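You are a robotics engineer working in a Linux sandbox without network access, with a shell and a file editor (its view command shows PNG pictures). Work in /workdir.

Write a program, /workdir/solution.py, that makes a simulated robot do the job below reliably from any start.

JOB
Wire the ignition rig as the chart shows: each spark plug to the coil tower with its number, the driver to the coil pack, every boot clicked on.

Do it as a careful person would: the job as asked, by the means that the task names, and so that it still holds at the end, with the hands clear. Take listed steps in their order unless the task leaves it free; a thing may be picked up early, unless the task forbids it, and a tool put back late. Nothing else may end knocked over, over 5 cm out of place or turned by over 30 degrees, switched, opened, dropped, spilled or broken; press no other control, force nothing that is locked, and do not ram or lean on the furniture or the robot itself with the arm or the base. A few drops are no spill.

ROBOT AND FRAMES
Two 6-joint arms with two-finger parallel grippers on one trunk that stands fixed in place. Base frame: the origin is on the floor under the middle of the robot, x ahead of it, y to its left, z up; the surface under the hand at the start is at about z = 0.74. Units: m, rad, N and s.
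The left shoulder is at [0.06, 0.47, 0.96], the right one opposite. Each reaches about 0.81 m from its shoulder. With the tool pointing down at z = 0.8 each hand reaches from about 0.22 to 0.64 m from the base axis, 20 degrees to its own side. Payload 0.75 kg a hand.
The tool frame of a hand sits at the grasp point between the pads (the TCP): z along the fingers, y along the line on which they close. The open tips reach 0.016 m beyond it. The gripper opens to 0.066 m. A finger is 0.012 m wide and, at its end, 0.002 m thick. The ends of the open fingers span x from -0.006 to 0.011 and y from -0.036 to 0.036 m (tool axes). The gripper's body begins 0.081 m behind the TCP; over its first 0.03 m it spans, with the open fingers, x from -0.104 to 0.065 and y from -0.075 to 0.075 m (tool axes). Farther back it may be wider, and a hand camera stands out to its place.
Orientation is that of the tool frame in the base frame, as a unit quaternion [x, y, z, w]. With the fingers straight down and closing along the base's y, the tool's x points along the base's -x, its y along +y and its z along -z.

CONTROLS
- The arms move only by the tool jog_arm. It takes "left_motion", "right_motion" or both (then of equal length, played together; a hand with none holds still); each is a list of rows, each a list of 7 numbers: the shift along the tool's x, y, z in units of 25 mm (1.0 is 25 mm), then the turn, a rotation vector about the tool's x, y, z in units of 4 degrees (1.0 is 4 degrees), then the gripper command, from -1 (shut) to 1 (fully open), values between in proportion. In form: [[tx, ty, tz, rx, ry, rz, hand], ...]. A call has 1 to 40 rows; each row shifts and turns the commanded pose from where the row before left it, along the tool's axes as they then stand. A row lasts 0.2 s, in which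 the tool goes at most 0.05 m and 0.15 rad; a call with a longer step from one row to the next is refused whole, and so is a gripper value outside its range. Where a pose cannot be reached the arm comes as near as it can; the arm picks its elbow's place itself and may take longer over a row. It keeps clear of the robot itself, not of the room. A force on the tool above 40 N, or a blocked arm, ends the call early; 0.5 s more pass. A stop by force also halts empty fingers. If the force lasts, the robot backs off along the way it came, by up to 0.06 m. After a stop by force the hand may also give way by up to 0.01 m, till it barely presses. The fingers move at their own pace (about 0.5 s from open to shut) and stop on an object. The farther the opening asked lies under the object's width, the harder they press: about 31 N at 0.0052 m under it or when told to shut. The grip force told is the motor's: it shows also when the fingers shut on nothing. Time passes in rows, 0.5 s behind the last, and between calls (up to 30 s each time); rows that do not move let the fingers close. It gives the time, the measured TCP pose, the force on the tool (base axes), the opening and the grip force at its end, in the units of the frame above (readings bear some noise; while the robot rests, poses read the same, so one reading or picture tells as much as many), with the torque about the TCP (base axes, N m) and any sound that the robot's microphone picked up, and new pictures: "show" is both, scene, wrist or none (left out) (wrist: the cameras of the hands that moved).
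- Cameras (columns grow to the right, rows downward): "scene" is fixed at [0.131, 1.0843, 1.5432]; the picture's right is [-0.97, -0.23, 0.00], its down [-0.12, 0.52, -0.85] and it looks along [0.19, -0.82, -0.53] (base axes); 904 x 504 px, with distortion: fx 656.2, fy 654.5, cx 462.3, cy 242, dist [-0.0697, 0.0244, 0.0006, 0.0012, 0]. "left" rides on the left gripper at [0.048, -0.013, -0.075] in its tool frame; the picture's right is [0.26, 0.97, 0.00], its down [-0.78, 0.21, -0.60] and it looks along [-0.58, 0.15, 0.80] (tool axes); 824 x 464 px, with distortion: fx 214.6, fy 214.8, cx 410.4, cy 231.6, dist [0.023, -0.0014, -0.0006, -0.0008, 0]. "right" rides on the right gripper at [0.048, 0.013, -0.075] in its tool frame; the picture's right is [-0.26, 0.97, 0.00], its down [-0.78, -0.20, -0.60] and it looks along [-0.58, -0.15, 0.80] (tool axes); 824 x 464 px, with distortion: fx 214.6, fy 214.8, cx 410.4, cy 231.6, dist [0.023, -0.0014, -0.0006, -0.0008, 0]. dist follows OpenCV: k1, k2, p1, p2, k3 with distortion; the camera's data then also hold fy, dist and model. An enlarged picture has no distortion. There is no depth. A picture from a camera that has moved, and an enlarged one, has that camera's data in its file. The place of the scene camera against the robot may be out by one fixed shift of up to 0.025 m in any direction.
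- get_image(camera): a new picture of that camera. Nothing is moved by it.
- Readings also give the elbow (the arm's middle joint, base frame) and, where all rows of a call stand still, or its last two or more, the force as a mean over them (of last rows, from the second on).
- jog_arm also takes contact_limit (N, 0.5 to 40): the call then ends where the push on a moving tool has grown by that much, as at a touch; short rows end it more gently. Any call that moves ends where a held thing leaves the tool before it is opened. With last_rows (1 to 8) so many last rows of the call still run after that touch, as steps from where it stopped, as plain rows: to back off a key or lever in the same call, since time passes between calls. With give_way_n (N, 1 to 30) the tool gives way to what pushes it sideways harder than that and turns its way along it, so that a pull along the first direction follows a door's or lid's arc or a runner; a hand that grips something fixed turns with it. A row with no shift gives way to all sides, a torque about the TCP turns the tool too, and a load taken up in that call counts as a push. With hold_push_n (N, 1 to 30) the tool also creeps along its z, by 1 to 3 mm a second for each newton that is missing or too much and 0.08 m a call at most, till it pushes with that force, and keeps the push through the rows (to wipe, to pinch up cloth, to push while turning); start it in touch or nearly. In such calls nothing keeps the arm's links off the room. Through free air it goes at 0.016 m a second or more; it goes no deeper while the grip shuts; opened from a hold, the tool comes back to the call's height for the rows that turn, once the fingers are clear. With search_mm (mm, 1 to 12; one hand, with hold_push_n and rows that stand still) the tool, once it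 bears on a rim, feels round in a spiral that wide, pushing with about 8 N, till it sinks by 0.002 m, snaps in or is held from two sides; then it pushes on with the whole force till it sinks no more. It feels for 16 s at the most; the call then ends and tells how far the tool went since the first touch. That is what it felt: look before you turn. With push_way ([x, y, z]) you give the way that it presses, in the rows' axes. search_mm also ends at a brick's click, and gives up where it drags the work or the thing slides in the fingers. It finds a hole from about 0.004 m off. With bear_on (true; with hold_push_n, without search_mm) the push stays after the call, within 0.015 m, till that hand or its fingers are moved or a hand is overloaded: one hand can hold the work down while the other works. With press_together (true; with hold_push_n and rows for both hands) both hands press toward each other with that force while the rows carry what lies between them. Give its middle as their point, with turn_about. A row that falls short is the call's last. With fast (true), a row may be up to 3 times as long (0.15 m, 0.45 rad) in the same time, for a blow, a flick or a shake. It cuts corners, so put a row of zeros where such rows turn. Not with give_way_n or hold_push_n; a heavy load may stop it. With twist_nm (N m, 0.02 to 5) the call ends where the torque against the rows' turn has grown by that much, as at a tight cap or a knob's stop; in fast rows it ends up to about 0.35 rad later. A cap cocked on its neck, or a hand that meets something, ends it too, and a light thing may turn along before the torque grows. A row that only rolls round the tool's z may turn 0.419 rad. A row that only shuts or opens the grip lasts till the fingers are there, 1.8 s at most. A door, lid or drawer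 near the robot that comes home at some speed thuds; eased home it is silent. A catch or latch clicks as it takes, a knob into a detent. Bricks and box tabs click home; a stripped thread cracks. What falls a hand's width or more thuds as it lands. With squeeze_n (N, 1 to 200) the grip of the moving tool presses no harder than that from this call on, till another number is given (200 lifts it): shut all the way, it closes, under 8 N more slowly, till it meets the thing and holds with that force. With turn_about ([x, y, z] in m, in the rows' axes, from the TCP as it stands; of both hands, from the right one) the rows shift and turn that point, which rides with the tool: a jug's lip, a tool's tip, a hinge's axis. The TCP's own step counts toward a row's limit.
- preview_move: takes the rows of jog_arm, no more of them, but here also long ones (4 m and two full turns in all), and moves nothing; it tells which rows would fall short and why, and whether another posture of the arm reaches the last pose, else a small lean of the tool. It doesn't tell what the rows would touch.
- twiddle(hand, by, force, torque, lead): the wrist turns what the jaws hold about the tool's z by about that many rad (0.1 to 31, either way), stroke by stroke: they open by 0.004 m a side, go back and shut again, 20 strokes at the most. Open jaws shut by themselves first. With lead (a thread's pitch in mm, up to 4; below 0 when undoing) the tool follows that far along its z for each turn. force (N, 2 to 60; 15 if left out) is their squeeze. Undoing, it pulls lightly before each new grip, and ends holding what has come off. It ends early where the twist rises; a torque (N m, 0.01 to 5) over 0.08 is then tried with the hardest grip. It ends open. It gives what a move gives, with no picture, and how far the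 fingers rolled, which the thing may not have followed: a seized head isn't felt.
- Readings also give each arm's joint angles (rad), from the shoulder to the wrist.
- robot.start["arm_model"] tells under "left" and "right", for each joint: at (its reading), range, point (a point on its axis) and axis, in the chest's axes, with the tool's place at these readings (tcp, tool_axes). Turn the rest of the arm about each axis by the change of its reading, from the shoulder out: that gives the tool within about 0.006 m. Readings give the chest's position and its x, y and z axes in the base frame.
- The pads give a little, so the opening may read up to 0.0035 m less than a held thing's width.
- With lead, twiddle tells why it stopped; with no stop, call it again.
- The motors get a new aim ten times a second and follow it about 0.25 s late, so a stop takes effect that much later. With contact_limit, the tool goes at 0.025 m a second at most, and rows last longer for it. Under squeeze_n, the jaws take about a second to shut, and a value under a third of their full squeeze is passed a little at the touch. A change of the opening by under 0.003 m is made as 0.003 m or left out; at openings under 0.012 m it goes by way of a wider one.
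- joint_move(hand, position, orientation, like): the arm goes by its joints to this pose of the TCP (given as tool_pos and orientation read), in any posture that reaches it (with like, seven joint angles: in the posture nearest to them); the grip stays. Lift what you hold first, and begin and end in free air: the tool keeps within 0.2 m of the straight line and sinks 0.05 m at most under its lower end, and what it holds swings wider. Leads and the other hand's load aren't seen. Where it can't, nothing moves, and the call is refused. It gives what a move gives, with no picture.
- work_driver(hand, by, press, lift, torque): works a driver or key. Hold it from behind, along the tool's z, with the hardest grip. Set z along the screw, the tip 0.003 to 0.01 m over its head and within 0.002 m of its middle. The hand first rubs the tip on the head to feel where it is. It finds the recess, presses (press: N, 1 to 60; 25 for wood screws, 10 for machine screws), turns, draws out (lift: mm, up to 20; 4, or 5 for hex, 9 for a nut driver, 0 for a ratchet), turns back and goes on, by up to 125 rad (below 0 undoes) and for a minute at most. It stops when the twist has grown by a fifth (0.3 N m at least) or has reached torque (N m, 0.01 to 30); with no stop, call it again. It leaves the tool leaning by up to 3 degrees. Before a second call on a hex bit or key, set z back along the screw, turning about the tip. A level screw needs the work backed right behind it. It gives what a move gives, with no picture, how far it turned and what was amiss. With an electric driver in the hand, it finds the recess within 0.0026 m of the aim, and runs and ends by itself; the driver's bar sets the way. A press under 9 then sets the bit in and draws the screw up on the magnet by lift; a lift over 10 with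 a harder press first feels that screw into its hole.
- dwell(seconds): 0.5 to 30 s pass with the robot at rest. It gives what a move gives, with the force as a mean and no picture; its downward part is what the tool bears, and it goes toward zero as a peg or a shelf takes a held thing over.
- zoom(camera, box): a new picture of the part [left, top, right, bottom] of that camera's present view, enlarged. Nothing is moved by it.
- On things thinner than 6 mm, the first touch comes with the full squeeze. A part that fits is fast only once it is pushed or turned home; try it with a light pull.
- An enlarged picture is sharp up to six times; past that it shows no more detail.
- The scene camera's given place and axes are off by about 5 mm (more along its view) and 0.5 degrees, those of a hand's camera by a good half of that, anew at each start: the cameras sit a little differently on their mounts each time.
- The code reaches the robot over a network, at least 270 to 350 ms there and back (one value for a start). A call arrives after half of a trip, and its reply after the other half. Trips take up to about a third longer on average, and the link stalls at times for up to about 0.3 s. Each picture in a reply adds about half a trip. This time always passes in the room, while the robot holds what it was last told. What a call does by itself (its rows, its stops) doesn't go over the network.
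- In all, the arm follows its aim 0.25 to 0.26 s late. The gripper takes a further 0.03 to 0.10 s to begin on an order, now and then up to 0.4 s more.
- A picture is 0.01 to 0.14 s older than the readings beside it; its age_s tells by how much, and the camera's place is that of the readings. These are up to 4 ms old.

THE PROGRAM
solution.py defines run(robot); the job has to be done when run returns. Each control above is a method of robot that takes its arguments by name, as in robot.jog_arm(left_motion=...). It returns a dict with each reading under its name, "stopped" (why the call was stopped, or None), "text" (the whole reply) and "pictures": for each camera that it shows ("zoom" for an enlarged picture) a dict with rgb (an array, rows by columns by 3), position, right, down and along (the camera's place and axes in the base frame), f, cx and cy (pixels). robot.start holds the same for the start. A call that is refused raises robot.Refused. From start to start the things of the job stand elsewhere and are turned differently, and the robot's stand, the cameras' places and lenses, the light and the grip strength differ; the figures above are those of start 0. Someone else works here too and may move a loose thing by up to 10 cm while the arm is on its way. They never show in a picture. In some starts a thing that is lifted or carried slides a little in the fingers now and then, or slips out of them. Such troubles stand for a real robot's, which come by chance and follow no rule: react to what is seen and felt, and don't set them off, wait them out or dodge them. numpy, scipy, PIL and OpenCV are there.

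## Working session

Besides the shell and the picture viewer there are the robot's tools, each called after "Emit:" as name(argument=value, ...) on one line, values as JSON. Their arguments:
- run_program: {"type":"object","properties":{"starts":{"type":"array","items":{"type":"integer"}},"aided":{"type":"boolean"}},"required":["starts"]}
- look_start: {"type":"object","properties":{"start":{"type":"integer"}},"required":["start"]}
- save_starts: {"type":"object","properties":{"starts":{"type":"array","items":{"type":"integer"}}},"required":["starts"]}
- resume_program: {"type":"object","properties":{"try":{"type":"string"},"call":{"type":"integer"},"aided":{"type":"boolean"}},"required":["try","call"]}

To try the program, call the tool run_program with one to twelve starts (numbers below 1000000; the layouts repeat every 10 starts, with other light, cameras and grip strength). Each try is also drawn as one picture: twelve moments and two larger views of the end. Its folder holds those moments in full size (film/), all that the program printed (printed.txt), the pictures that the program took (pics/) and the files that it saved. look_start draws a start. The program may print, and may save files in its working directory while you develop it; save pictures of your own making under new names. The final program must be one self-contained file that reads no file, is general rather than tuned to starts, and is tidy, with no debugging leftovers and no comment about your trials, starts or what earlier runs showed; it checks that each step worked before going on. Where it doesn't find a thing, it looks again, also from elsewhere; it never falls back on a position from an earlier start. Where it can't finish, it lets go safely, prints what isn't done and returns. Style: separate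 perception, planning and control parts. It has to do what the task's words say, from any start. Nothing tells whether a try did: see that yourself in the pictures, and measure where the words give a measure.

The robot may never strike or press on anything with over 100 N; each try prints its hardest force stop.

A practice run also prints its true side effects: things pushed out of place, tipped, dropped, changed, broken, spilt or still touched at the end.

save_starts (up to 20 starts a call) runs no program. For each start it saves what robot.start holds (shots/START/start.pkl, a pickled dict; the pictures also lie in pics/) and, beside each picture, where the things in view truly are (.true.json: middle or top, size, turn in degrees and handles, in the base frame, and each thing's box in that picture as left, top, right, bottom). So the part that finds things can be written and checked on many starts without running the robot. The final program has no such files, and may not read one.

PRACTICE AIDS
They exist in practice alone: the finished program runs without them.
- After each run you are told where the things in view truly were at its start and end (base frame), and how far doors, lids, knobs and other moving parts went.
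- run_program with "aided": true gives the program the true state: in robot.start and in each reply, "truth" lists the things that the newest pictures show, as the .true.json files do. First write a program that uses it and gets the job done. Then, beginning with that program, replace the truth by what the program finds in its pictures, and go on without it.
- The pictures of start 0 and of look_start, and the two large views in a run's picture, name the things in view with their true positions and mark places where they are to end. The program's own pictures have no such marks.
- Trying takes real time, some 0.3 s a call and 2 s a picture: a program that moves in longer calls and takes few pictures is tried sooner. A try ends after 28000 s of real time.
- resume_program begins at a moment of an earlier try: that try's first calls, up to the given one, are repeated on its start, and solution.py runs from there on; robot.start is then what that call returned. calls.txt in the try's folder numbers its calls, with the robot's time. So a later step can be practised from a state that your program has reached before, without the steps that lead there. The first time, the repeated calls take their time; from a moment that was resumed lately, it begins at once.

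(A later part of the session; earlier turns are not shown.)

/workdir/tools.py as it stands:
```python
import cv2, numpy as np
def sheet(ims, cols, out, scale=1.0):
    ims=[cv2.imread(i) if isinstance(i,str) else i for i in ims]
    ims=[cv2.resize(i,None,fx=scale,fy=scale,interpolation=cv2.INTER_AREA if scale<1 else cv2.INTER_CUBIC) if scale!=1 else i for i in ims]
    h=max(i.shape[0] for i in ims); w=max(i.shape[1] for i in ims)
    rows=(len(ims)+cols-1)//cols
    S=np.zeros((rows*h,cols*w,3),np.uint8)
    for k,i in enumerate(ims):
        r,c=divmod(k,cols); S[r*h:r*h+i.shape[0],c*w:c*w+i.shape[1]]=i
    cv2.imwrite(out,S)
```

Emit:
run_program(starts=[9], aided=true)

```text
start 9: the program ran to its end; ended at 62 s after 53 calls; force stops 0; side effects: none; picture: runs/002_start9/film.png
truly, at the start (base frame, m): blue lead middle [0.248, 0.078, 0.745]; blue lead boot middle [0.243, 0.351, 0.749], turned 1.0 degrees; blue lead boot middle [0.254, -0.195, 0.749], turned -179.0 degrees; blue lead middle [0.298, 0.08, 0.745]; blue lead boot middle [0.299, 0.354, 0.749], turned 0.0 degrees; blue lead boot middle [0.297, -0.192, 0.749], turned 180.0 degrees; blue lead middle [0.343, 0.071, 0.745]; blue lead boot middle [0.347, 0.344, 0.749], turned -1.0 degrees; blue lead boot middle [0.339, -0.202, 0.749], turned 179.0 degrees; blue lead middle [0.413, 0.077, 0.745]; blue lead boot middle [0.444, 0.349, 0.749], turned -6.0 degrees; blue lead boot middle [0.383, -0.194, 0.749], turned 173.0 degrees; yellow lead middle [0.473, -0.046, 0.746]; yellow lead boot middle [0.46, 0.116, 0.751], turned -175.0 degrees; yellow lead boot middle [0.486, -0.209, 0.751], turned -175.0 degrees
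truly, at the end (base frame, m): blue lead middle [0.248, 0.078, 0.745]; blue lead boot middle [0.243, 0.351, 0.749], turned 1.0 degrees; blue lead boot middle [0.254, -0.195, 0.749], turned -179.0 degrees; blue lead middle [0.298, 0.08, 0.745]; blue lead boot middle [0.299, 0.354, 0.749], turned 0.0 degrees; blue lead boot middle [0.297, -0.192, 0.749], turned 180.0 degrees; blue lead middle [0.343, 0.071, 0.745]; blue lead boot middle [0.347, 0.344, 0.749], turned -1.0 degrees; blue lead boot middle [0.339, -0.202, 0.749], turned 179.0 degrees; blue lead middle [0.413, 0.077, 0.745]; blue lead boot middle [0.444, 0.349, 0.749], turned -6.0 degrees; blue lead boot middle [0.383, -0.194, 0.749], turned 173.0 degrees; yellow lead middle [0.473, -0.046, 0.746]; yellow lead boot middle [0.46, 0.116, 0.751], turned -175.0 degrees; yellow lead boot middle [0.486, -0.209, 0.751], turned -175.0 degrees
97  0.9  ] err mm [ 0.6  0.6 -6.2] deg [-0.92  0.57  0.  ] [4.1, 3.7, -3.1] None 30.4
right [ 0.33  -0.196  0.9  ] err mm [ 0.2  0.1 -5.7] deg [-0.8   0.57  0.11] [4.0, 4.5, -1.2] None 31.5
right [ 0.33  -0.195  0.9  ] err mm [-0.2 -0.2 -5.5] deg [-0.8   0.57  0.11] [0.0, -0.3, -3.8] None 32.5
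right [ 0.33  -0.194  0.9  ] err mm [-0.2 -1.  -5.2] deg [-0.8   0.57  0.11] [0.7, 0.1, -3.2] None 33.6
right [ 0.33  -0.194  0.901] err mm [-0.4 -0.8 -6.1] deg [-0.8   0.57  0.11] [-1.5, -3.1, -5.6] None 34.7
right [ 0.33  -0.194  0.902] err mm [-0.6 -0.3 -6.8] deg [-0.69  0.46  0.  ] [1.8, -0.2, -5.1] None 35.7
right [ 0.33  -0.194  0.903] err mm [-1.  -0.6 -7.4] deg [-0.8   0.57  0.  ] [2.2, 1.1, -5.9] None 36.8
right [ 0.33  -0.194  0.904] err mm [-1.2 -0.6 -8.1] deg [-0.92  0.69  0.  ] [-0.9, -1.4, -6.3] None 37.9
right [ 0.33  -0.194  0.905] err mm [-0.9 -0.2 -7.9] deg [-0.92  0.69  0.  ] [-0.8, -1.5, -5.2] None 38.9
right [ 0.33  -0.194  0.906] err mm [-1.  -0.3 -8.5] deg [-1.03  0.8   0.  ] [-0.7, -0.2, -6.6] None 40.0
right [ 0.33  -0.194  0.904] err mm [-0.5  0.2 -5.8] deg [-0.92  0.69  0.  ] [2.1, 1.9, -3.6] None 41.0
right [ 0.33  -0.194  0.902] err mm [ 0.4  1.1 -3.4] deg [-0.57  0.46  0.  ] [3.6, 1.8, -1.0] None 42.1
right [ 0.33  -0.194  0.9  ] err mm [ 1.1  1.9 -1.4] deg [-0.34  0.23  0.  ] [3.8, 5.1, 0.4] None 43.2
right [ 0.33  -0.194  0.898] err mm [1.9 2.5 0.5] deg [-0.11  0.    0.  ] [3.6, 5.3, 1.9] None 44.3
right [ 0.33  -0.194  0.896] err mm [2.4 3.2 2.1] deg [ 0.11 -0.23  0.  ] [3.6, 4.0, 2.8] None 45.4
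right [ 0.33  -0.194  0.894] err mm [2.  2.6 3. ] deg [ 0.11 -0.23  0.  ] [3.7, 3.7, 2.8] None 46.4
right [ 0.33 -0.2   0.9 ] err mm [ 0.8  3.1 -6.5] deg [-0.34  0.34  0.11] [7.3, 9.2, -4.6] None 47.5
right [ 0.33 -0.2   0.9 ] err mm [ 0.6  2.8 -6.4] deg [-0.46  0.34  0.11] [7.7, 10.3, -4.1] None 48.5
left [0.4  0.2  0.87] err mm [-2.1  4.   2.7] deg [-0.04  0.2   0.58] [-6.5, 7.8, 2.0] None 51.4
left [0.44 0.26 0.83] err mm [ 1.4 -3.4  7.4] deg [-0.7 -0.6  0.4] [1.2, -2.6, 4.4] None 53.5
left [0.44 0.18 0.83] err mm [-0.6  3.2  3.8] deg [-0.11 -0.16 -0.03] [-9.0, 9.2, 1.6] None 55.7
left [0.44 0.1  0.83] err mm [0.8 1.4 4.3] deg [-0.06 -0.27  0.22] [-7.8, 10.9, 1.4] None 57.9
left [0.46 0.18 0.92] err mm [ -2.7   1.4 -10.3] deg [0.69 0.69 0.  ] [-5.2, 5.1, -4.2] None 60.4
left hand would fall short: row 5, 6, 7, 8 (row 5: joint 2 at its end (1 is at the shoulder); short by 0.01 m and 0.0 rad; no clear posture reaches the last pose from here)
```

```bash
cd /workdir; ls runs runs/002_start9 runs/002_start9/pics; cut -c1-600 runs/002_start9/printed.txt | head -90; head -20 runs/002_start9/calls.txt | cut -c1-200
```

```text
runs:
002_start9

runs/002_start9:
calls.txt
film
film.png
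pics
printed.txt
solution.py

runs/002_start9/pics:
000_left.json
000_left.png
000_right.json
000_right.png
000_scene.json
000_scene.png
007_right.json
007_right.png
007_scene.json
007_scene.png
008_zoom.json
008_zoom.png
009_zoom.json
009_zoom.png
010_zoom.json
010_zoom.png
011_right.json
011_right.png
013_zoom.json
013_zoom.png
014_right.json
014_right.png
015_zoom.json
015_zoom.png
016_right.json
016_right.png
017_zoom.json
017_zoom.png
018_right.json
018_right.png
020_zoom.json
020_zoom.png
021_right.json
021_right.png
022_zoom.json
022_zoom.png
023_zoom.json
023_zoom.png
024_zoom.json
024_zoom.png
049_right.json
049_right.png
049_scene.json
049_scene.png
050_left.json
050_left.png
051_zoom.json
051_zoom.png
052_left.json
052_left.png
053_zoom.json
053_zoom.png
055_left.json
055_left.png
056_zoom.json
056_zoom.png
057_left.json
057_left.png
058_zoom.json
058_zoom.png
059_left.json
059_left.png
061_zoom.json
061_zoom.png
left [0.33 0.35 1.  ] err mm [ 0.9 -2.7 -1.8] deg [0.11 0.8  0.23] [10.0, -4.3, 3.6] None 2.4
time_s: 2.4
left_tool_pos: [0.3309, 0.3473, 0.9982]
left_orientation: [-0.002, 1.0, 0.001, -0.007]
left_wrist_force: [10.0, -4.3, 3.6]
left_torque: [0.15, 0.27, -0.01]
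left_grip_width: 0.066
left_gripper_force: 0.0
left_joint angles: [0.422, -0.171, 0.0, 1.969, 0.005, 1.356, 0.422]
left_elbow: [0.0671, 0.4671, 1.266]
right_tool_pos: [0.3276, -0.1342, 1.0362]
right_orientation: [0.0, 1.0, -0.004, -0.004]
right_wrist_force: [-0.4, -0.1, 0.4]
right_torque: [-0.02, 0.0, 0.01]
right_grip_width: 0.066
right_gripper_force: 0.0
right_joint angles: [0.899, 0.25, 0.0, 1.323, 0.0, 1.581, 0.897]
right_elbow: [0.142, -0.367, 1.236]
left joints allow a turn about the tool's z of: [3.316, -2.618]
chest position: [0.0, 0.0001, 0.9598]
chest axes: [[1.0, 0.0, 0.0], [0.0, 1.0, 0.0], [0.0, 0.0, 1.0]]
['stopped', 'text', 'time_s', 'left_tool_pos', 'left_orientation', 'left_wrist_force', 'left_torque', 'left_grip_width', 'left_gripper_force', 'left_joint angles', 'left_elbow', 'right_tool_pos', 'right_orientation', 'right_wrist_force', 'right_torque', 'right_grip_width', 'right_gripper_force', 'right_joint angles', 'right_elbow', "left joints allow a turn about the tool's z of", 'chest position', 'chest axes', 'truth', 'pictures']
left [0.33 0.35 1.  ] err mm [ 0.1 -2.  -2.3] deg [-0.11  0.69 -0.11] [8.2, -5.2, 3.9] None 3.4
left [0.33 0.35 1.  ] err mm [ 0.  -1.9 -2.4] deg [-0.11  0.69  0.  ] [9.6, -5.3, 2.9] None 4.5
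left [0.33 0.35 1.  ] err mm [-0.1 -1.8 -2.5] deg [-0.11  0.69  0.  ] [8.3, -4.2, 1.5] None 5.5
right [ 0.33 -0.2   1.  ] err mm [ 0.5  1.7 -5.6] deg [-0.69  0.92  0.23] [10.1, 9.8, 1.7] None 7.0
right [ 0.12 -0.15  1.  ] err mm [ 3.   1.7 -5.1] deg [-0.92 -0.23  0.23] [2.9, 11.1, 1.1] None 9.5
5.87 times; it has an f, cx and cy of its own {'position': array([0.1559, 0.7635, 1.4762]), 'right': array([-0.8974, -0.4411,  0.    ]), 'down': array([-0.292 ,  0.5941, -0.7495]), 'along': array([ 0.3306, -0.6726, -0.662 ]), 'f': 3156.8, 'cx': 1447.4, 'cy': 14.2, 'age_s': 0.067, 'rgb': (506, 904, 3)}
right [ 0.4  -0.2   0.87] err mm [-4.1  2.5  6.1] deg [ 0.39 -0.02 -0.13] [-6.6, -6.7, 3.1] None 14.6
right [ 0.44 -0.2   0.83] err mm [-4.   1.5  5.4] deg [ 0.19 -0.02  0.17] [-6.5, -6.1, 3.7] None 16.6
right [ 0.44 -0.12  0.83] err mm [ 1.  -1.3  5. ] deg [ 0.33 -0.27  0.09] [-6.7, -9.6, 2.2] None 18.7
right [ 0.44 -0.04  0.83] err mm [ 0.7 -0.1  5.4] deg [ 0.3  -0.27  0.2 ] [-8.6, -13.0, 2.5] None 20.9
right [ 0.44 -0.08  0.9 ] err mm [0.4 1.2 0. ] deg [-0.23 -0.34  0.  ] [-12.3, -12.4, -2.4] None 23.5
3.01 times; it has an f, cx and cy of its own {'position': array([ 0.3908, -0.0657,  0.9752]), 'right': array([ 0.2575,  0.9663, -0.0034]), 'down': array([ 0.7743, -0.2042,  0.5989]), 'along': array([ 0.578 , -0.1568, -0.8008]), 'f': 646.5, 'cx': 406.5, 'cy': 392.3, 'age_s': 0.033, 'rgb': (460, 824, 3)}
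(460, 824, 3)
(460, 824, 3)
right [ 0.33 -0.2   0.9 ] err mm [ 1.6  4.6 -6.2] deg [-0.92  0.69  0.  ] [9.2, 9.7, -3.0] None 27.3
right [ 0.33  -0.199  0.9  ] err mm [ 0.8  2.5 -6.5] deg [-0.92  0.69  0.  ] [9.0, 9.2, -1.7] None 28.3
right [ 0.33  -0.198  0.9  ] err mm [ 0.7  1.5 -6.4] deg [-0.92  0.69  0.  ] [5.4, 5.3, -3.4] None 29.4
right [ 0.33  -0.197  0.9  ] err mm [ 0.6  0.6 -6.2] deg [-0.92  0.57  0.  ] [4.1, 3.7, -3.1] None 30.4
right [ 0.33  -0.196  0.9  ] err mm [ 0.2  0.1 -5.7] deg [-0.8   0.57  0.11] [4.0, 4.5, -1.2] None 31.5
right [ 0.33  -0.195  0.9  ] err mm [-0.2 -0.2 -5.5] deg [-0.8   0.57  0.11] [0.0, -0.3, -3.8] None 32.5
right [ 0.33  -0.194  0.9  ] err mm [-0.2 -1.  -5.2] deg [-0.8   0.57  0.11] [0.7, 0.1, -3.2] None 33.6
right [ 0.33  -0.194  0.901] err mm [-0.4 -0.8 -6.1] deg [-0.8   0.57  0.11] [-1.5, -3.1, -5.6] None 34.7
right [ 0.33  -0.194  0.902] err mm [-0.6 -0.3 -6.8] deg [-0.69  0.46  0.  ] [1.8, -0.2, -5.1] None 35.7
right [ 0.33  -0.194  0.903] err mm [-1.  -0.6 -7.4] deg [-0.8   0.57  0.  ] [2.2, 1.1, -5.9] None 36.8
right [ 0.33  -0.194  0.904] err mm [-1.2 -0.6 -8.1] deg [-0.92  0.69  0.  ] [-0.9, -1.4, -6.3] None 37.9
right [ 0.33  -0.194  0.905] err mm [-0.9 -0.2 -7.9] deg [-0.92  0.69  0.  ] [-0.8, -1.5, -5.2] None 38.9
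right [ 0.33  -0.194  0.906] err mm [-1.  -0.3 -8.5] deg [-1.03  0.8   0.  ] [-0.7, -0.2, -6.6] None 40.0
right [ 0.33  -0.194  0.904] err mm [-0.5  0.2 -5.8] deg [-0.92  0.69  0.  ] [2.1, 1.9, -3.6] None 41.0
right [ 0.33  -0.194  0.902] err mm [ 0.4  1.1 -3.4] deg [-0.57  0.46  0.  ] [3.6, 1.8, -1.0] None 42.1
right [ 0.33  -0.194  0.9  ] err mm [ 1.1  1.9 -1.4] deg [-0.34  0.23  0.  ] [3.8, 5.1, 0.4] None 43.2
right [ 0.33  -0.194  0.898] err mm [1.9 2.5 0.5] deg [-0.11  0.    0.  ] [3.6, 5.3, 1.9] None 44.3
right [ 0.33  -0.194  0.896] err mm [2.4 3.2 2.1] deg [ 0.11 -0.23  0.  ] [3.6, 4.0, 2.8] None 45.4
right [ 0.33  -0.194  0.894] err mm [2.  2.6 3. ] deg [ 0.11 -0.23  0.  ] [3.7, 3.7, 2.8] None 46.4
right [ 0.33 -0.2   0.9 ] err mm [ 0.8  3.1 -6.5] deg [-0.34  0.34  0.11] [7.3, 9.2, -4.6] None 47.5
right [ 0.33 -0.2   0.9 ] err mm [ 0.6  2.8 -6.4] deg [-0.46  0.34  0.11] [7.7, 10.3, -4.1] None 48.5
left [0.4  0.2  0.87] err mm [-2.1  4.   2.7] deg [-0.04  0.2   0.58] [-6.5, 7.8, 2.0] None 51.4
left [0.44 0.26 0.83] err mm [ 1.4 -3.4  7.4] deg [-0.7 -0.6  0.4] [1.2, -2.6, 4.4] None 53.5
left [0.44 0.18 0.83] err mm [-0.6  3.2  3.8] deg [-0.11 -0.16 -0.03] [-9.0, 9.2, 1.6] None 55.7
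left [0.44 0.1  0.83] err mm [0.8 1.4 4.3] deg [-0.06 -0.27  0.22] [-7.8, 10.9, 1.4] None 57.9
left [0.46 0.18 0.92] err mm [ -2.7   1.4 -10.3] deg [0.69 0.69 0.  ] [-5.2, 5.1, -4.2] None 60.4
left hand would fall short: row 5, 6, 7, 8 (row 5: joint 2 at its end (1 is at the shoulder); short by 0.01 m and 0.0 rad; no clear posture reaches the last pose from here)
1 2.4 s jog_arm
2 3.4 s jog_arm
3 4.5 s jog_arm
4 5.5 s jog_arm
5 7.0 s jog_arm
6 9.5 s jog_arm
7 10.2 s zoom
8 10.7 s zoom
9 11.2 s zoom
10 14.6 s jog_arm
11 15.2 s zoom
12 16.6 s jog_arm
13 17.1 s zoom
14 18.7 s jog_arm
15 19.3 s zoom
16 20.9 s jog_arm
17 21.4 s zoom
18 23.5 s jog_arm
19 24.0 s zoom
20 24.5 s zoom
```

```bash
cd /workdir; python3 -c "
from tools import *
d='runs/002_start9/pics/'
sheet([d+x+'.png' for x in ['008_zoom','009_zoom','010_zoom','014_right','015_zoom','017_zoom','022_zoom','056_zoom']],2,'view/a.jpg')"
```

```text
(no output)
```

View /workdir/view/a.jpg

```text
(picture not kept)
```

```bash
cd /workdir; df -h . | tail -1; mkdir -p src
cat > devlog.py <<'E'
import pickle as _pk, cv2 as _cv
class _Logged:
    def __init__(s, robot):
        s._r=robot; s.start=robot.start; s.Refused=robot.Refused; s._f=open('log.pkl','wb'); s.n=0; s._put('start',{},robot.start)
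    def _put(s,name,kw,r):
        d={k:v for k,v in r.items() if k!='pictures'}
        d['pictures']={c:{**{k:v for k,v in p.items() if k!='rgb'},'jpg':_cv.imencode('.jpg',p['rgb'][...,::-1],[_cv.IMWRITE_JPEG_QUALITY,97,_cv.IMWRITE_JPEG_SAMPLING_FACTOR,_cv.IMWRITE_JPEG_SAMPLING_FACTOR_444])[1].tobytes()} for c,p in (r.get('pictures') or {}).items()}
        _pk.dump((s.n,name,kw,d),s._f); s._f.flush()
    def __getattr__(s,name):
        def call(**kw):
            r=getattr(s._r,name)(**kw); s.n+=1; s._put(name,kw,r); return r
        return call
E
cat >> tools.py <<'E'
import pickle,glob
def rundir(k):
    return sorted(glob.glob(f'/workdir/runs/{int(k):03d}_*'))[0]
class Pic(dict):
    def __missing__(s,k):
        if k=='rgb': return cv2.imdecode(np.frombuffer(s['jpg'],np.uint8),1)[...,::-1].copy()
        raise KeyError(k)
def load(k):
    out=[]
    with open(rundir(k)+'/log.pkl','rb') as f:
        while True:
            try: e=pickle.load(f)
            except Exception: break
            e[3]['pictures']={c:Pic(p) for c,p in e[3]['pictures'].items()}
            out.append(e)
    return out
E
cat devlog.py > solution.py; cat >> solution.py <<'E'
import numpy as np
from scipy.spatial.transform import Rotation as Rot
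def pose(r,h): return np.array(r[h+'_tool_pos']), Rot.from_quat(r[h+'_orientation']).as_matrix()
def rows(p0,R0,p1,R1,g,step=0.03,turn=0.12):
    w=Rot.from_matrix(R0.T@R1).as_rotvec()
    n=int(max(1,np.ceil(np.linalg.norm(p1-p0)/step),np.ceil(np.linalg.norm(w)/turn)))
    out=[];R=R0
    for i in range(n):
        out.append([*(R.T@(p1-p0)/n/0.025),*(np.degrees(w/n)/4),g]); R=R@Rot.from_rotvec(w/n).as_matrix()
    return [[float(v) for v in r] for r in out]
DOWN=np.diag([-1.,1,-1])
def ori(pitch,yaw=0,roll=0): return Rot.from_euler('ZXY',[yaw,roll,-pitch],degrees=True).as_matrix()@DOWN
def proj(c,P):
    d=np.array(P)-c['position']; z=d@c['along']; return c['cx']+c['f']*(d@c['right'])/z, c['cy']+c['f']*(d@c['down'])/z
def run(robot):
    robot=_Logged(robot)
    r=robot.start
    cmd={h:pose(r,h) for h in('left','right')}
    def go(h,p,R,g=1,**k):
        p=np.array(p,float)
        r=robot.jog_arm(**{h+'_motion':rows(*cmd[h],p,R,g)+[[0,0,0,0,0,0,g]]*2},**k); cmd[h]=(p,R)
        if r['stopped']: print(h,p,r['stopped'])
        return r
    def park(h):
        s=1 if h=='left' else -1
        go(h,[0.36,0.4*s,1.0],ori(0))
    for h,s in(('left',1),('right',-1)):
        park(h); go(h,[0.25,0.75*s,1.0],ori(0,60*s)); go(h,[0.0,0.80*s,1.0],ori(0,90*s))
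    sc=robot.get_image(camera='scene')['pictures']['scene']
    for y in(0.22,0.1,-0.03,-0.18):
        u,v=proj(sc,[0.56,y,0.78]); robot.zoom(camera='scene',box=[int(u-90),int(v-50),int(u+90),int(v+50)])
    for y in(0.3,0.1,-0.1,-0.27):
        u,v=proj(sc,[0.36,y,0.75]); robot.zoom(camera='scene',box=[int(u-150),int(min(v,420)-84),int(u+150),int(min(v,420)+84)])
    for h,s in(('left',1),('right',-1)):
        go(h,[0.25,0.75*s,1.0],ori(0,60*s)); park(h)
    for h,s,y0 in(('left',1,0.18),('right',-1,-0.06)):
        for p,o in [([0.40,y0,1.0],(0,0,0)),([0.48,y0,0.95],(20,0,0)),([0.42,y0,0.88],(30,0,0)),([0.45,y0+0.05,0.84],(30,0,0)),([0.45,y0-0.08,0.84],(30,0,0)),([0.45,y0,0.84],(45,0,0)),
                    ([0.46,y0,0.86],(30,0,-20*s)),([0.46,y0+0.05*s,0.88],(25,-30*s,0)),([0.46,y0,0.88],(25,25*s,0)),([0.5,y0+0.08*s,0.88],(10,0,0)),([0.40,0.05,0.90],(30,0,0)),([0.33,y0+0.1*s,0.86],(45,0,0)),([0.36,0.3*s,0.86],(25,90*s,0)),([0.45,0.25*s,0.92],(0,90*s,0)),([0.30,0.3*s,0.9],(30,-30*s,0))]:
            go(h,p,ori(*o),show='wrist')
            robot.zoom(camera=h,box=[206,80,618,312])
        park(h)
E
```

```text
/dev/vda        252G  1.5G   80G   2% /
```

Emit:
run_program(starts=[2,12], aided=true)

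```text
start 2: the program ran to its end; ended at 141 s after 81 calls; force stops 1, the hardest at 41 N; side effects: none; picture: runs/003_start2/film.png
truly, at the start (base frame, m): blue lead middle [0.265, -0.033, 0.745]; blue lead boot middle [0.264, 0.24, 0.749], turned 0.0 degrees; blue lead boot middle [0.267, -0.306, 0.749], turned 180.0 degrees; blue lead middle [0.314, 0.089, 0.745]; blue lead boot middle [0.319, 0.362, 0.749], turned -1.0 degrees; blue lead boot middle [0.308, -0.184, 0.749], turned 179.0 degrees; blue lead middle [0.347, 0.017, 0.745]; blue lead boot middle [0.347, 0.289, 0.749], turned 0.0 degrees; blue lead boot middle [0.347, -0.257, 0.749], turned -180.0 degrees; blue lead middle [0.466, 0.098, 0.745]; blue lead boot middle [0.467, 0.372, 0.749], turned 0.0 degrees; blue lead boot middle [0.466, -0.174, 0.749], turned 180.0 degrees; yellow lead middle [0.438, -0.143, 0.746]; yellow lead boot middle [0.442, 0.019, 0.751], turned 179.0 degrees; yellow lead boot middle [0.434, -0.307, 0.751], turned 179.0 degrees
truly, at the end (base frame, m): blue lead middle [0.265, -0.033, 0.745]; blue lead boot middle [0.264, 0.24, 0.749], turned 0.0 degrees; blue lead boot middle [0.267, -0.306, 0.749], turned 180.0 degrees; blue lead middle [0.314, 0.089, 0.745]; blue lead boot middle [0.319, 0.362, 0.749], turned -1.0 degrees; blue lead boot middle [0.308, -0.184, 0.749], turned 179.0 degrees; blue lead middle [0.347, 0.017, 0.745]; blue lead boot middle [0.347, 0.289, 0.749], turned 0.0 degrees; blue lead boot middle [0.347, -0.257, 0.749], turned -180.0 degrees; blue lead middle [0.466, 0.098, 0.745]; blue lead boot middle [0.467, 0.372, 0.749], turned 0.0 degrees; blue lead boot middle [0.466, -0.174, 0.749], turned 180.0 degrees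; yellow lead middle [0.438, -0.143, 0.746]; yellow lead boot middle [0.442, 0.019, 0.751], turned 179.0 degrees; yellow lead boot middle [0.434, -0.307, 0.751], turned 179.0 degrees
right [ 0.  -0.8  1. ] stopped in row 11 (right hand): the force on the tool passed its limit at 41 N (the readings are from after the stop); the commanded pose is now the measured one

start 12: the program ran to its end; ended at 140 s after 81 calls; force stops 1, the hardest at 44 N; side effects: none; picture: runs/003_start12/film.png
truly, at the start (base frame, m): blue lead middle [0.265, -0.033, 0.745]; blue lead boot middle [0.264, 0.24, 0.749], turned 0.0 degrees; blue lead boot middle [0.267, -0.306, 0.749], turned 180.0 degrees; blue lead middle [0.314, 0.089, 0.745]; blue lead boot middle [0.319, 0.362, 0.749], turned -1.0 degrees; blue lead boot middle [0.308, -0.184, 0.749], turned 179.0 degrees; blue lead middle [0.347, 0.017, 0.745]; blue lead boot middle [0.347, 0.289, 0.749], turned 0.0 degrees; blue lead boot middle [0.347, -0.257, 0.749], turned -180.0 degrees; blue lead middle [0.466, 0.099, 0.745]; blue lead boot middle [0.467, 0.372, 0.749], turned 0.0 degrees; blue lead boot middle [0.466, -0.174, 0.749], turned 180.0 degrees; yellow lead middle [0.438, -0.143, 0.746]; yellow lead boot middle [0.442, 0.019, 0.751], turned 179.0 degrees; yellow lead boot middle [0.434, -0.307, 0.751], turned 179.0 degrees
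truly, at the end (base frame, m): blue lead middle [0.265, -0.033, 0.745]; blue lead boot middle [0.267, -0.306, 0.749], turned 180.0 degrees; blue lead middle [0.314, 0.089, 0.745]; blue lead boot middle [0.319, 0.362, 0.749], turned -1.0 degrees; blue lead boot middle [0.308, -0.184, 0.749], turned 179.0 degrees; blue lead middle [0.347, 0.017, 0.745]; blue lead boot middle [0.347, 0.289, 0.749], turned 0.0 degrees; blue lead boot middle [0.347, -0.257, 0.749], turned -180.0 degrees; blue lead middle [0.466, 0.099, 0.745]; blue lead boot middle [0.467, 0.372, 0.749], turned 0.0 degrees; blue lead boot middle [0.466, -0.174, 0.749], turned 180.0 degrees; yellow lead middle [0.438, -0.143, 0.746]; yellow lead boot middle [0.442, 0.019, 0.751], turned 179.0 degrees; yellow lead boot middle [0.434, -0.307, 0.751], turned 179.0 degrees
right [ 0.  -0.8  1. ] stopped in row 11 (right hand): the force on the tool passed its limit at 44 N (the readings are from after the stop); the commanded pose is now the measured one
```

```bash
cd /workdir; ls runs; du -sh runs/*
```

```text
002_start9
003_start12
003_start2
23M	runs/002_start9
50M	runs/003_start12
60M	runs/003_start2
```

View /workdir/runs/003_start2/film.png

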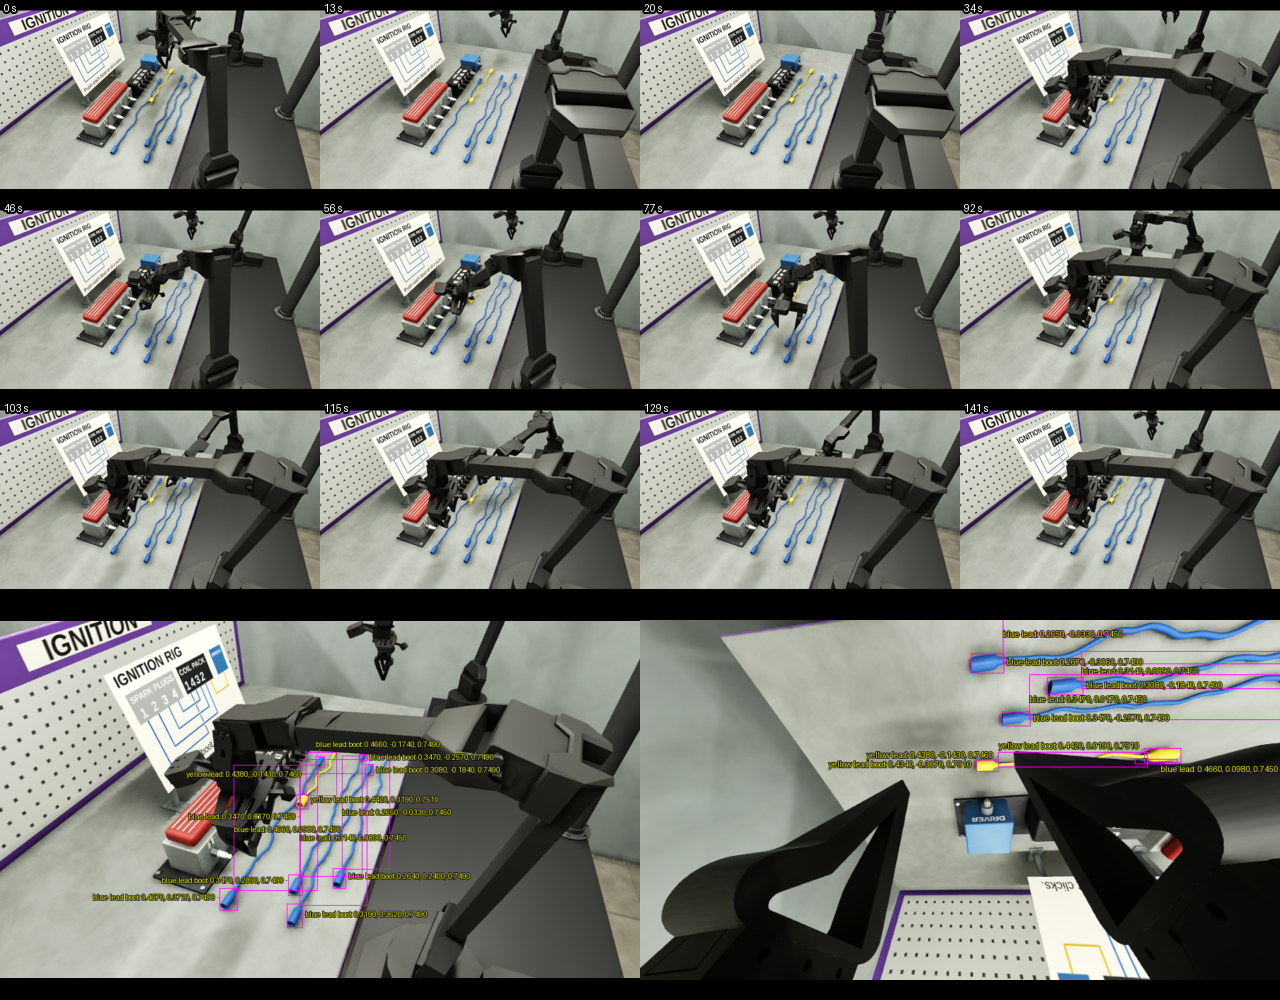

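```bash
cd /workdir; python3 - <<'E'
import re
s=open('tools.py').read()
s=s.replace("def rundir(k):\n    return sorted(glob.glob(f'/workdir/runs/{int(k):03d}_*'))[0]","def rundir(k):\n    k=str(k).split(':')\n    return sorted(glob.glob(f'/workdir/runs/{int(k[0]):03d}_'+('*start'+k[1] if len(k)>1 else '*')))[0]")
open('tools.py','w').write(s)
from tools import *
L=load('3:2')
for n,name,kw,r in L:
    if name=='jog_arm' and 'right_motion' in kw: print(n,r['right_tool_pos'],r['right_orientation'],r['right_wrist_force'])
ims=[L[i][3]['pictures']['zoom']['rgb'][...,::-1] for i in(8,10,11,12)]
L=load('3:12')
ims+=[L[i][3]['pictures']['zoom']['rgb'][...,::-1] for i in(11,15)]
sheet(ims,2,'view/a.jpg')
E
```

```text
4 [0.3623, -0.3987, 0.9973] [-0.001, 1.0, 0.002, -0.008] [10.2, 3.5, 4.4]
5 [0.2524, -0.747, 0.9947] [0.498, 0.867, 0.012, -0.006] [-6.0, 9.3, -4.6]
6 [0.0264, -0.787, 0.9929] [0.645, 0.763, 0.024, -0.004] [-1.4, 3.5, 4.4]
18 [0.2622, -0.6974, 1.0004] [0.433, 0.901, 0.018, -0.002] [-7.6, 7.6, -4.4]
19 [0.3165, -0.3412, 1.0086] [-0.076, 0.997, 0.008, 0.003] [-7.2, -5.8, -4.6]
51 [0.3073, 0.0029, 1.0115] [-0.079, 0.997, 0.005, 0.005] [-11.7, -22.7, -10.0]
53 [0.3854, 0.0172, 0.9669] [-0.08, 0.981, 0.018, 0.178] [-0.4, -0.8, 3.2]
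55 [0.3279, 0.0043, 0.8772] [-0.076, 0.964, 0.009, 0.256] [6.3, 17.5, -1.9]
57 [0.3493, 0.061, 0.854] [-0.076, 0.961, 0.022, 0.264] [-7.7, -19.5, 0.7]
59 [0.3683, -0.0676, 0.8384] [-0.078, 0.964, 0.013, 0.255] [6.5, 13.7, -3.8]
61 [0.3597, 0.0084, 0.851] [-0.072, 0.919, 0.032, 0.386] [-3.7, -14.1, 1.7]
63 [0.3652, 0.0118, 0.8562] [-0.03, 0.954, 0.178, 0.242] [6.6, 14.9, -5.0]
65 [0.371, -0.0386, 0.8746] [-0.327, 0.922, 0.064, 0.195] [1.0, 3.4, -6.7]
67 [0.3658, 0.0108, 0.8923] [0.136, 0.966, -0.025, 0.218] [-7.8, -20.3, -1.7]
69 [0.4168, -0.0576, 0.8755] [-0.079, 0.994, 0.0, 0.082] [13.1, 17.0, -1.5]
71 [0.2907, 0.1119, 0.9112] [-0.075, 0.962, 0.021, 0.262] [-5.8, -27.6, -2.9]
73 [0.2563, -0.1064, 0.8627] [-0.073, 0.919, 0.022, 0.388] [1.3, 12.2, -5.9]
75 [0.3034, -0.2392, 0.8673] [0.634, 0.743, -0.136, 0.165] [-4.2, -7.0, -1.3]
77 [0.3833, -0.1763, 0.9312] [0.648, 0.762, 0.006, -0.001] [-7.2, -6.1, -0.2]
79 [0.2459, -0.2477, 0.9075] [-0.32, 0.91, 0.088, 0.248] [3.6, 9.9, -0.3]
81 [0.3177, -0.3392, 1.0084] [-0.082, 0.997, 0.008, 0.008] [-9.1, -3.5, -5.3]
```

View /workdir/view/a.jpg

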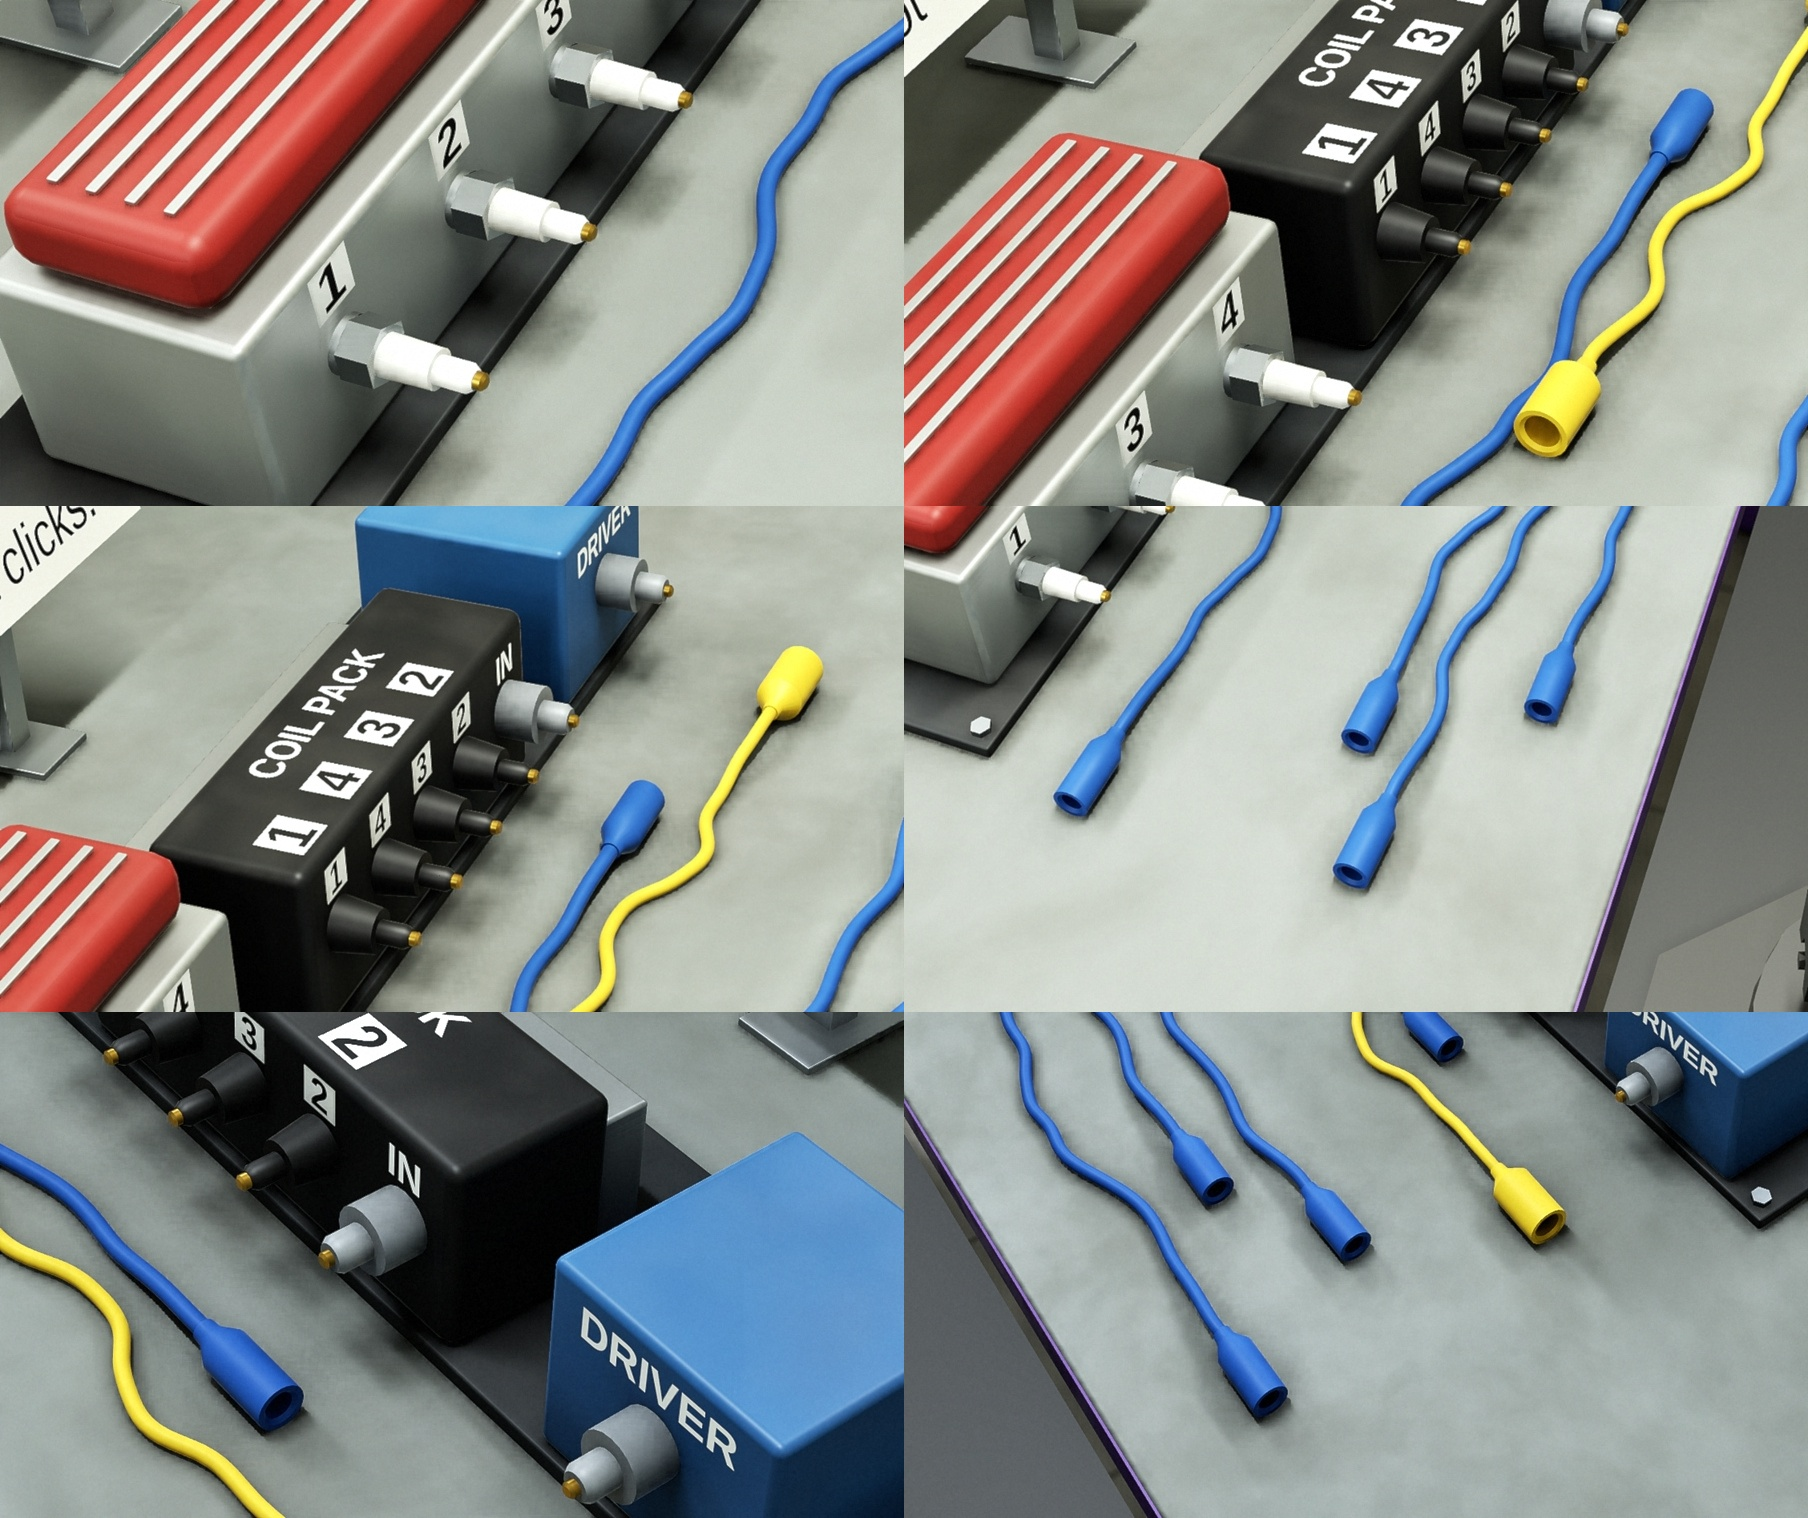

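```bash
cd /workdir
cat > src/a_geometry.py <<'E'
import itertools
from dataclasses import dataclass

import cv2
import numpy as np
from scipy import ndimage
from scipy.optimize import least_squares
from scipy.spatial import cKDTree
from scipy.spatial.transform import Rotation

# ======================================================================================
# Geometry
# ======================================================================================

X, Y, Z = np.eye(3)


def unit(v):
    v = np.asarray(v, float)
    return v / np.maximum(np.linalg.norm(v, axis=-1, keepdims=True), 1e-12)


def norm(v):
    return np.linalg.norm(v, axis=-1)


def rot(vector):
    """Rotation matrix of a rotation vector."""
    return cv2.Rodrigues(np.asarray(vector, float))[0]


def rotvec(matrix):
    return Rotation.from_matrix(matrix).as_rotvec()


class Frame:
    """A rigid transform: rotation R and origin p."""

    def __init__(self, R=np.eye(3), p=(0.0, 0.0, 0.0)):
        self.R, self.p = np.array(R, float), np.array(p, float)

    def __matmul__(self, other):
        return Frame(self.R @ other.R, self.R @ other.p + self.p)

    def __call__(self, points):
        return np.asarray(points, float) @ self.R.T + self.p

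    def inv(self):
        return Frame(self.R.T, -self.R.T @ self.p)

    def moved(self, shift=(0.0, 0.0, 0.0), turn=(0.0, 0.0, 0.0)):
        """Shifted, and turned about its own origin, both in the outer axes."""
        return Frame(rot(turn) @ self.R, self.p + shift)

    def to(self, other):
        """The shift and turn (six numbers) with which moved() gives the other frame."""
        return np.r_[other.p - self.p, rotvec(other.R @ self.R.T)]


class View:
    """An undistorted picture with its pinhole data and the camera's frame."""

    def __init__(self, picture):
        self.rgb = np.ascontiguousarray(picture["rgb"])
        self.f, self.c = float(picture["f"]), np.array([picture["cx"], picture["cy"]], float)
        if picture.get("dist") is not None:
            lens = np.array([[self.f, 0, self.c[0]], [0, picture["fy"], self.c[1]], [0, 0, 1]])
            ideal = np.array([[self.f, 0, self.c[0]], [0, self.f, self.c[1]], [0, 0, 1]])
            self.rgb = cv2.undistort(self.rgb, lens, np.array(picture["dist"], float), None, ideal)
        axes = np.column_stack([picture[k] for k in ("right", "down", "along")])
        self.frame = Frame(Rotation.from_matrix(axes).as_matrix(), picture["position"])
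        self.size = np.array(self.rgb.shape[1::-1])

    def pixels(self, local):
        """Pixels of points given in the camera's own frame."""
        return self.c + self.f * local[..., :2] / np.maximum(local[..., 2:], 1e-3)

    def project(self, points):
        return self.pixels(self.frame.inv()(points))

    def scale(self, points):
        """Pixels per metre at these points."""
        return self.f / np.maximum(self.frame.inv()(points)[..., 2], 1e-3)

    def rays(self, pixels):
        flat = (np.asarray(pixels, float) - self.c) / self.f
        return unit(np.concatenate([flat, np.ones_like(flat[..., :1])], -1)) @ self.frame.R.T

    def on_level(self, pixels, z):
        rays = self.rays(pixels)
        return self.frame.p + rays * ((z - self.frame.p[2]) / np.minimum(rays[..., 2:], -1e-3))

    def inside(self, pixels, margin=0.0):
        return np.all((pixels >= margin) & (pixels <= self.size - 1 - margin), axis=-1)
E
cat > t1.py <<'E'
from tools import *
exec(open('src/a_geometry.py').read())
A=load('3:2');B=load('3:12')
V=lambda L,i:View(L[i][3]['pictures']['zoom'])
print([ (n,name) for n,name,_,_ in A[6:17]])
def tri(obs):
    M=np.zeros((3,3));b=np.zeros(3)
    for v,px in obs:
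        d=v.rays(px);P=np.eye(3)-np.outer(d,d);M+=P;b+=P@v.frame.p
    return np.linalg.solve(M,b)
a=V(A,11);b=V(B,11)
for pa,pb in zip([(456,375),(495,320),(533,269),(573,214),(668,84),(461,210),(424,173)],[(110,44),(176,106),(244,169),(325,249),(571,477),(320,83),(361,32)]):
    print(tri([(a,pa),(b,pb)]).round(4), a.on_level(pa,0.79).round(4))
print(a.on_level((414,432),0.79))
print(V(A,10).on_level([(451,397),(560,246)],0.79))
print(V(A,8).on_level([(481,380),(589,232),(685,99)],0.79))
ims=[A[i][3]['pictures']['zoom']['rgb'][...,::-1] for i in(21,23,29,31,39,45,54,58,70)]
sheet(ims,3,'view/a.jpg',0.7)
E
python3 t1.py
```

```text
[(6, 'jog_arm'), (7, 'get_image'), (8, 'zoom'), (9, 'zoom'), (10, 'zoom'), (11, 'zoom'), (12, 'zoom'), (13, 'zoom'), (14, 'zoom'), (15, 'zoom'), (16, 'jog_arm')]
[ 0.5025 -0.0488  0.8163] [ 0.5184 -0.0828  0.79  ]
[ 0.5029 -0.0912  0.8158] [ 0.5189 -0.1266  0.79  ]
[ 0.5028 -0.1328  0.8157] [ 0.5187 -0.1698  0.79  ]
[ 0.5026 -0.1807  0.815 ] [ 0.5188 -0.219   0.79  ]
[ 0.5032 -0.3063  0.8143] [ 0.5188 -0.3484  0.79  ]
[ 0.5352 -0.1331  0.8385] [ 0.5685 -0.2052  0.79  ]
[ 0.552  -0.1338  0.8532] [ 0.598  -0.2299  0.79  ]
[ 0.51856878 -0.03977746  0.79      ]
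[[ 0.51784649  0.06300046  0.79      ]
 [ 0.51835476 -0.03980917  0.79      ]]
[[0.51754037 0.27872871 0.79      ]
 [0.51756235 0.2072374  0.79      ]
 [0.51794702 0.13504853 0.79      ]]
```

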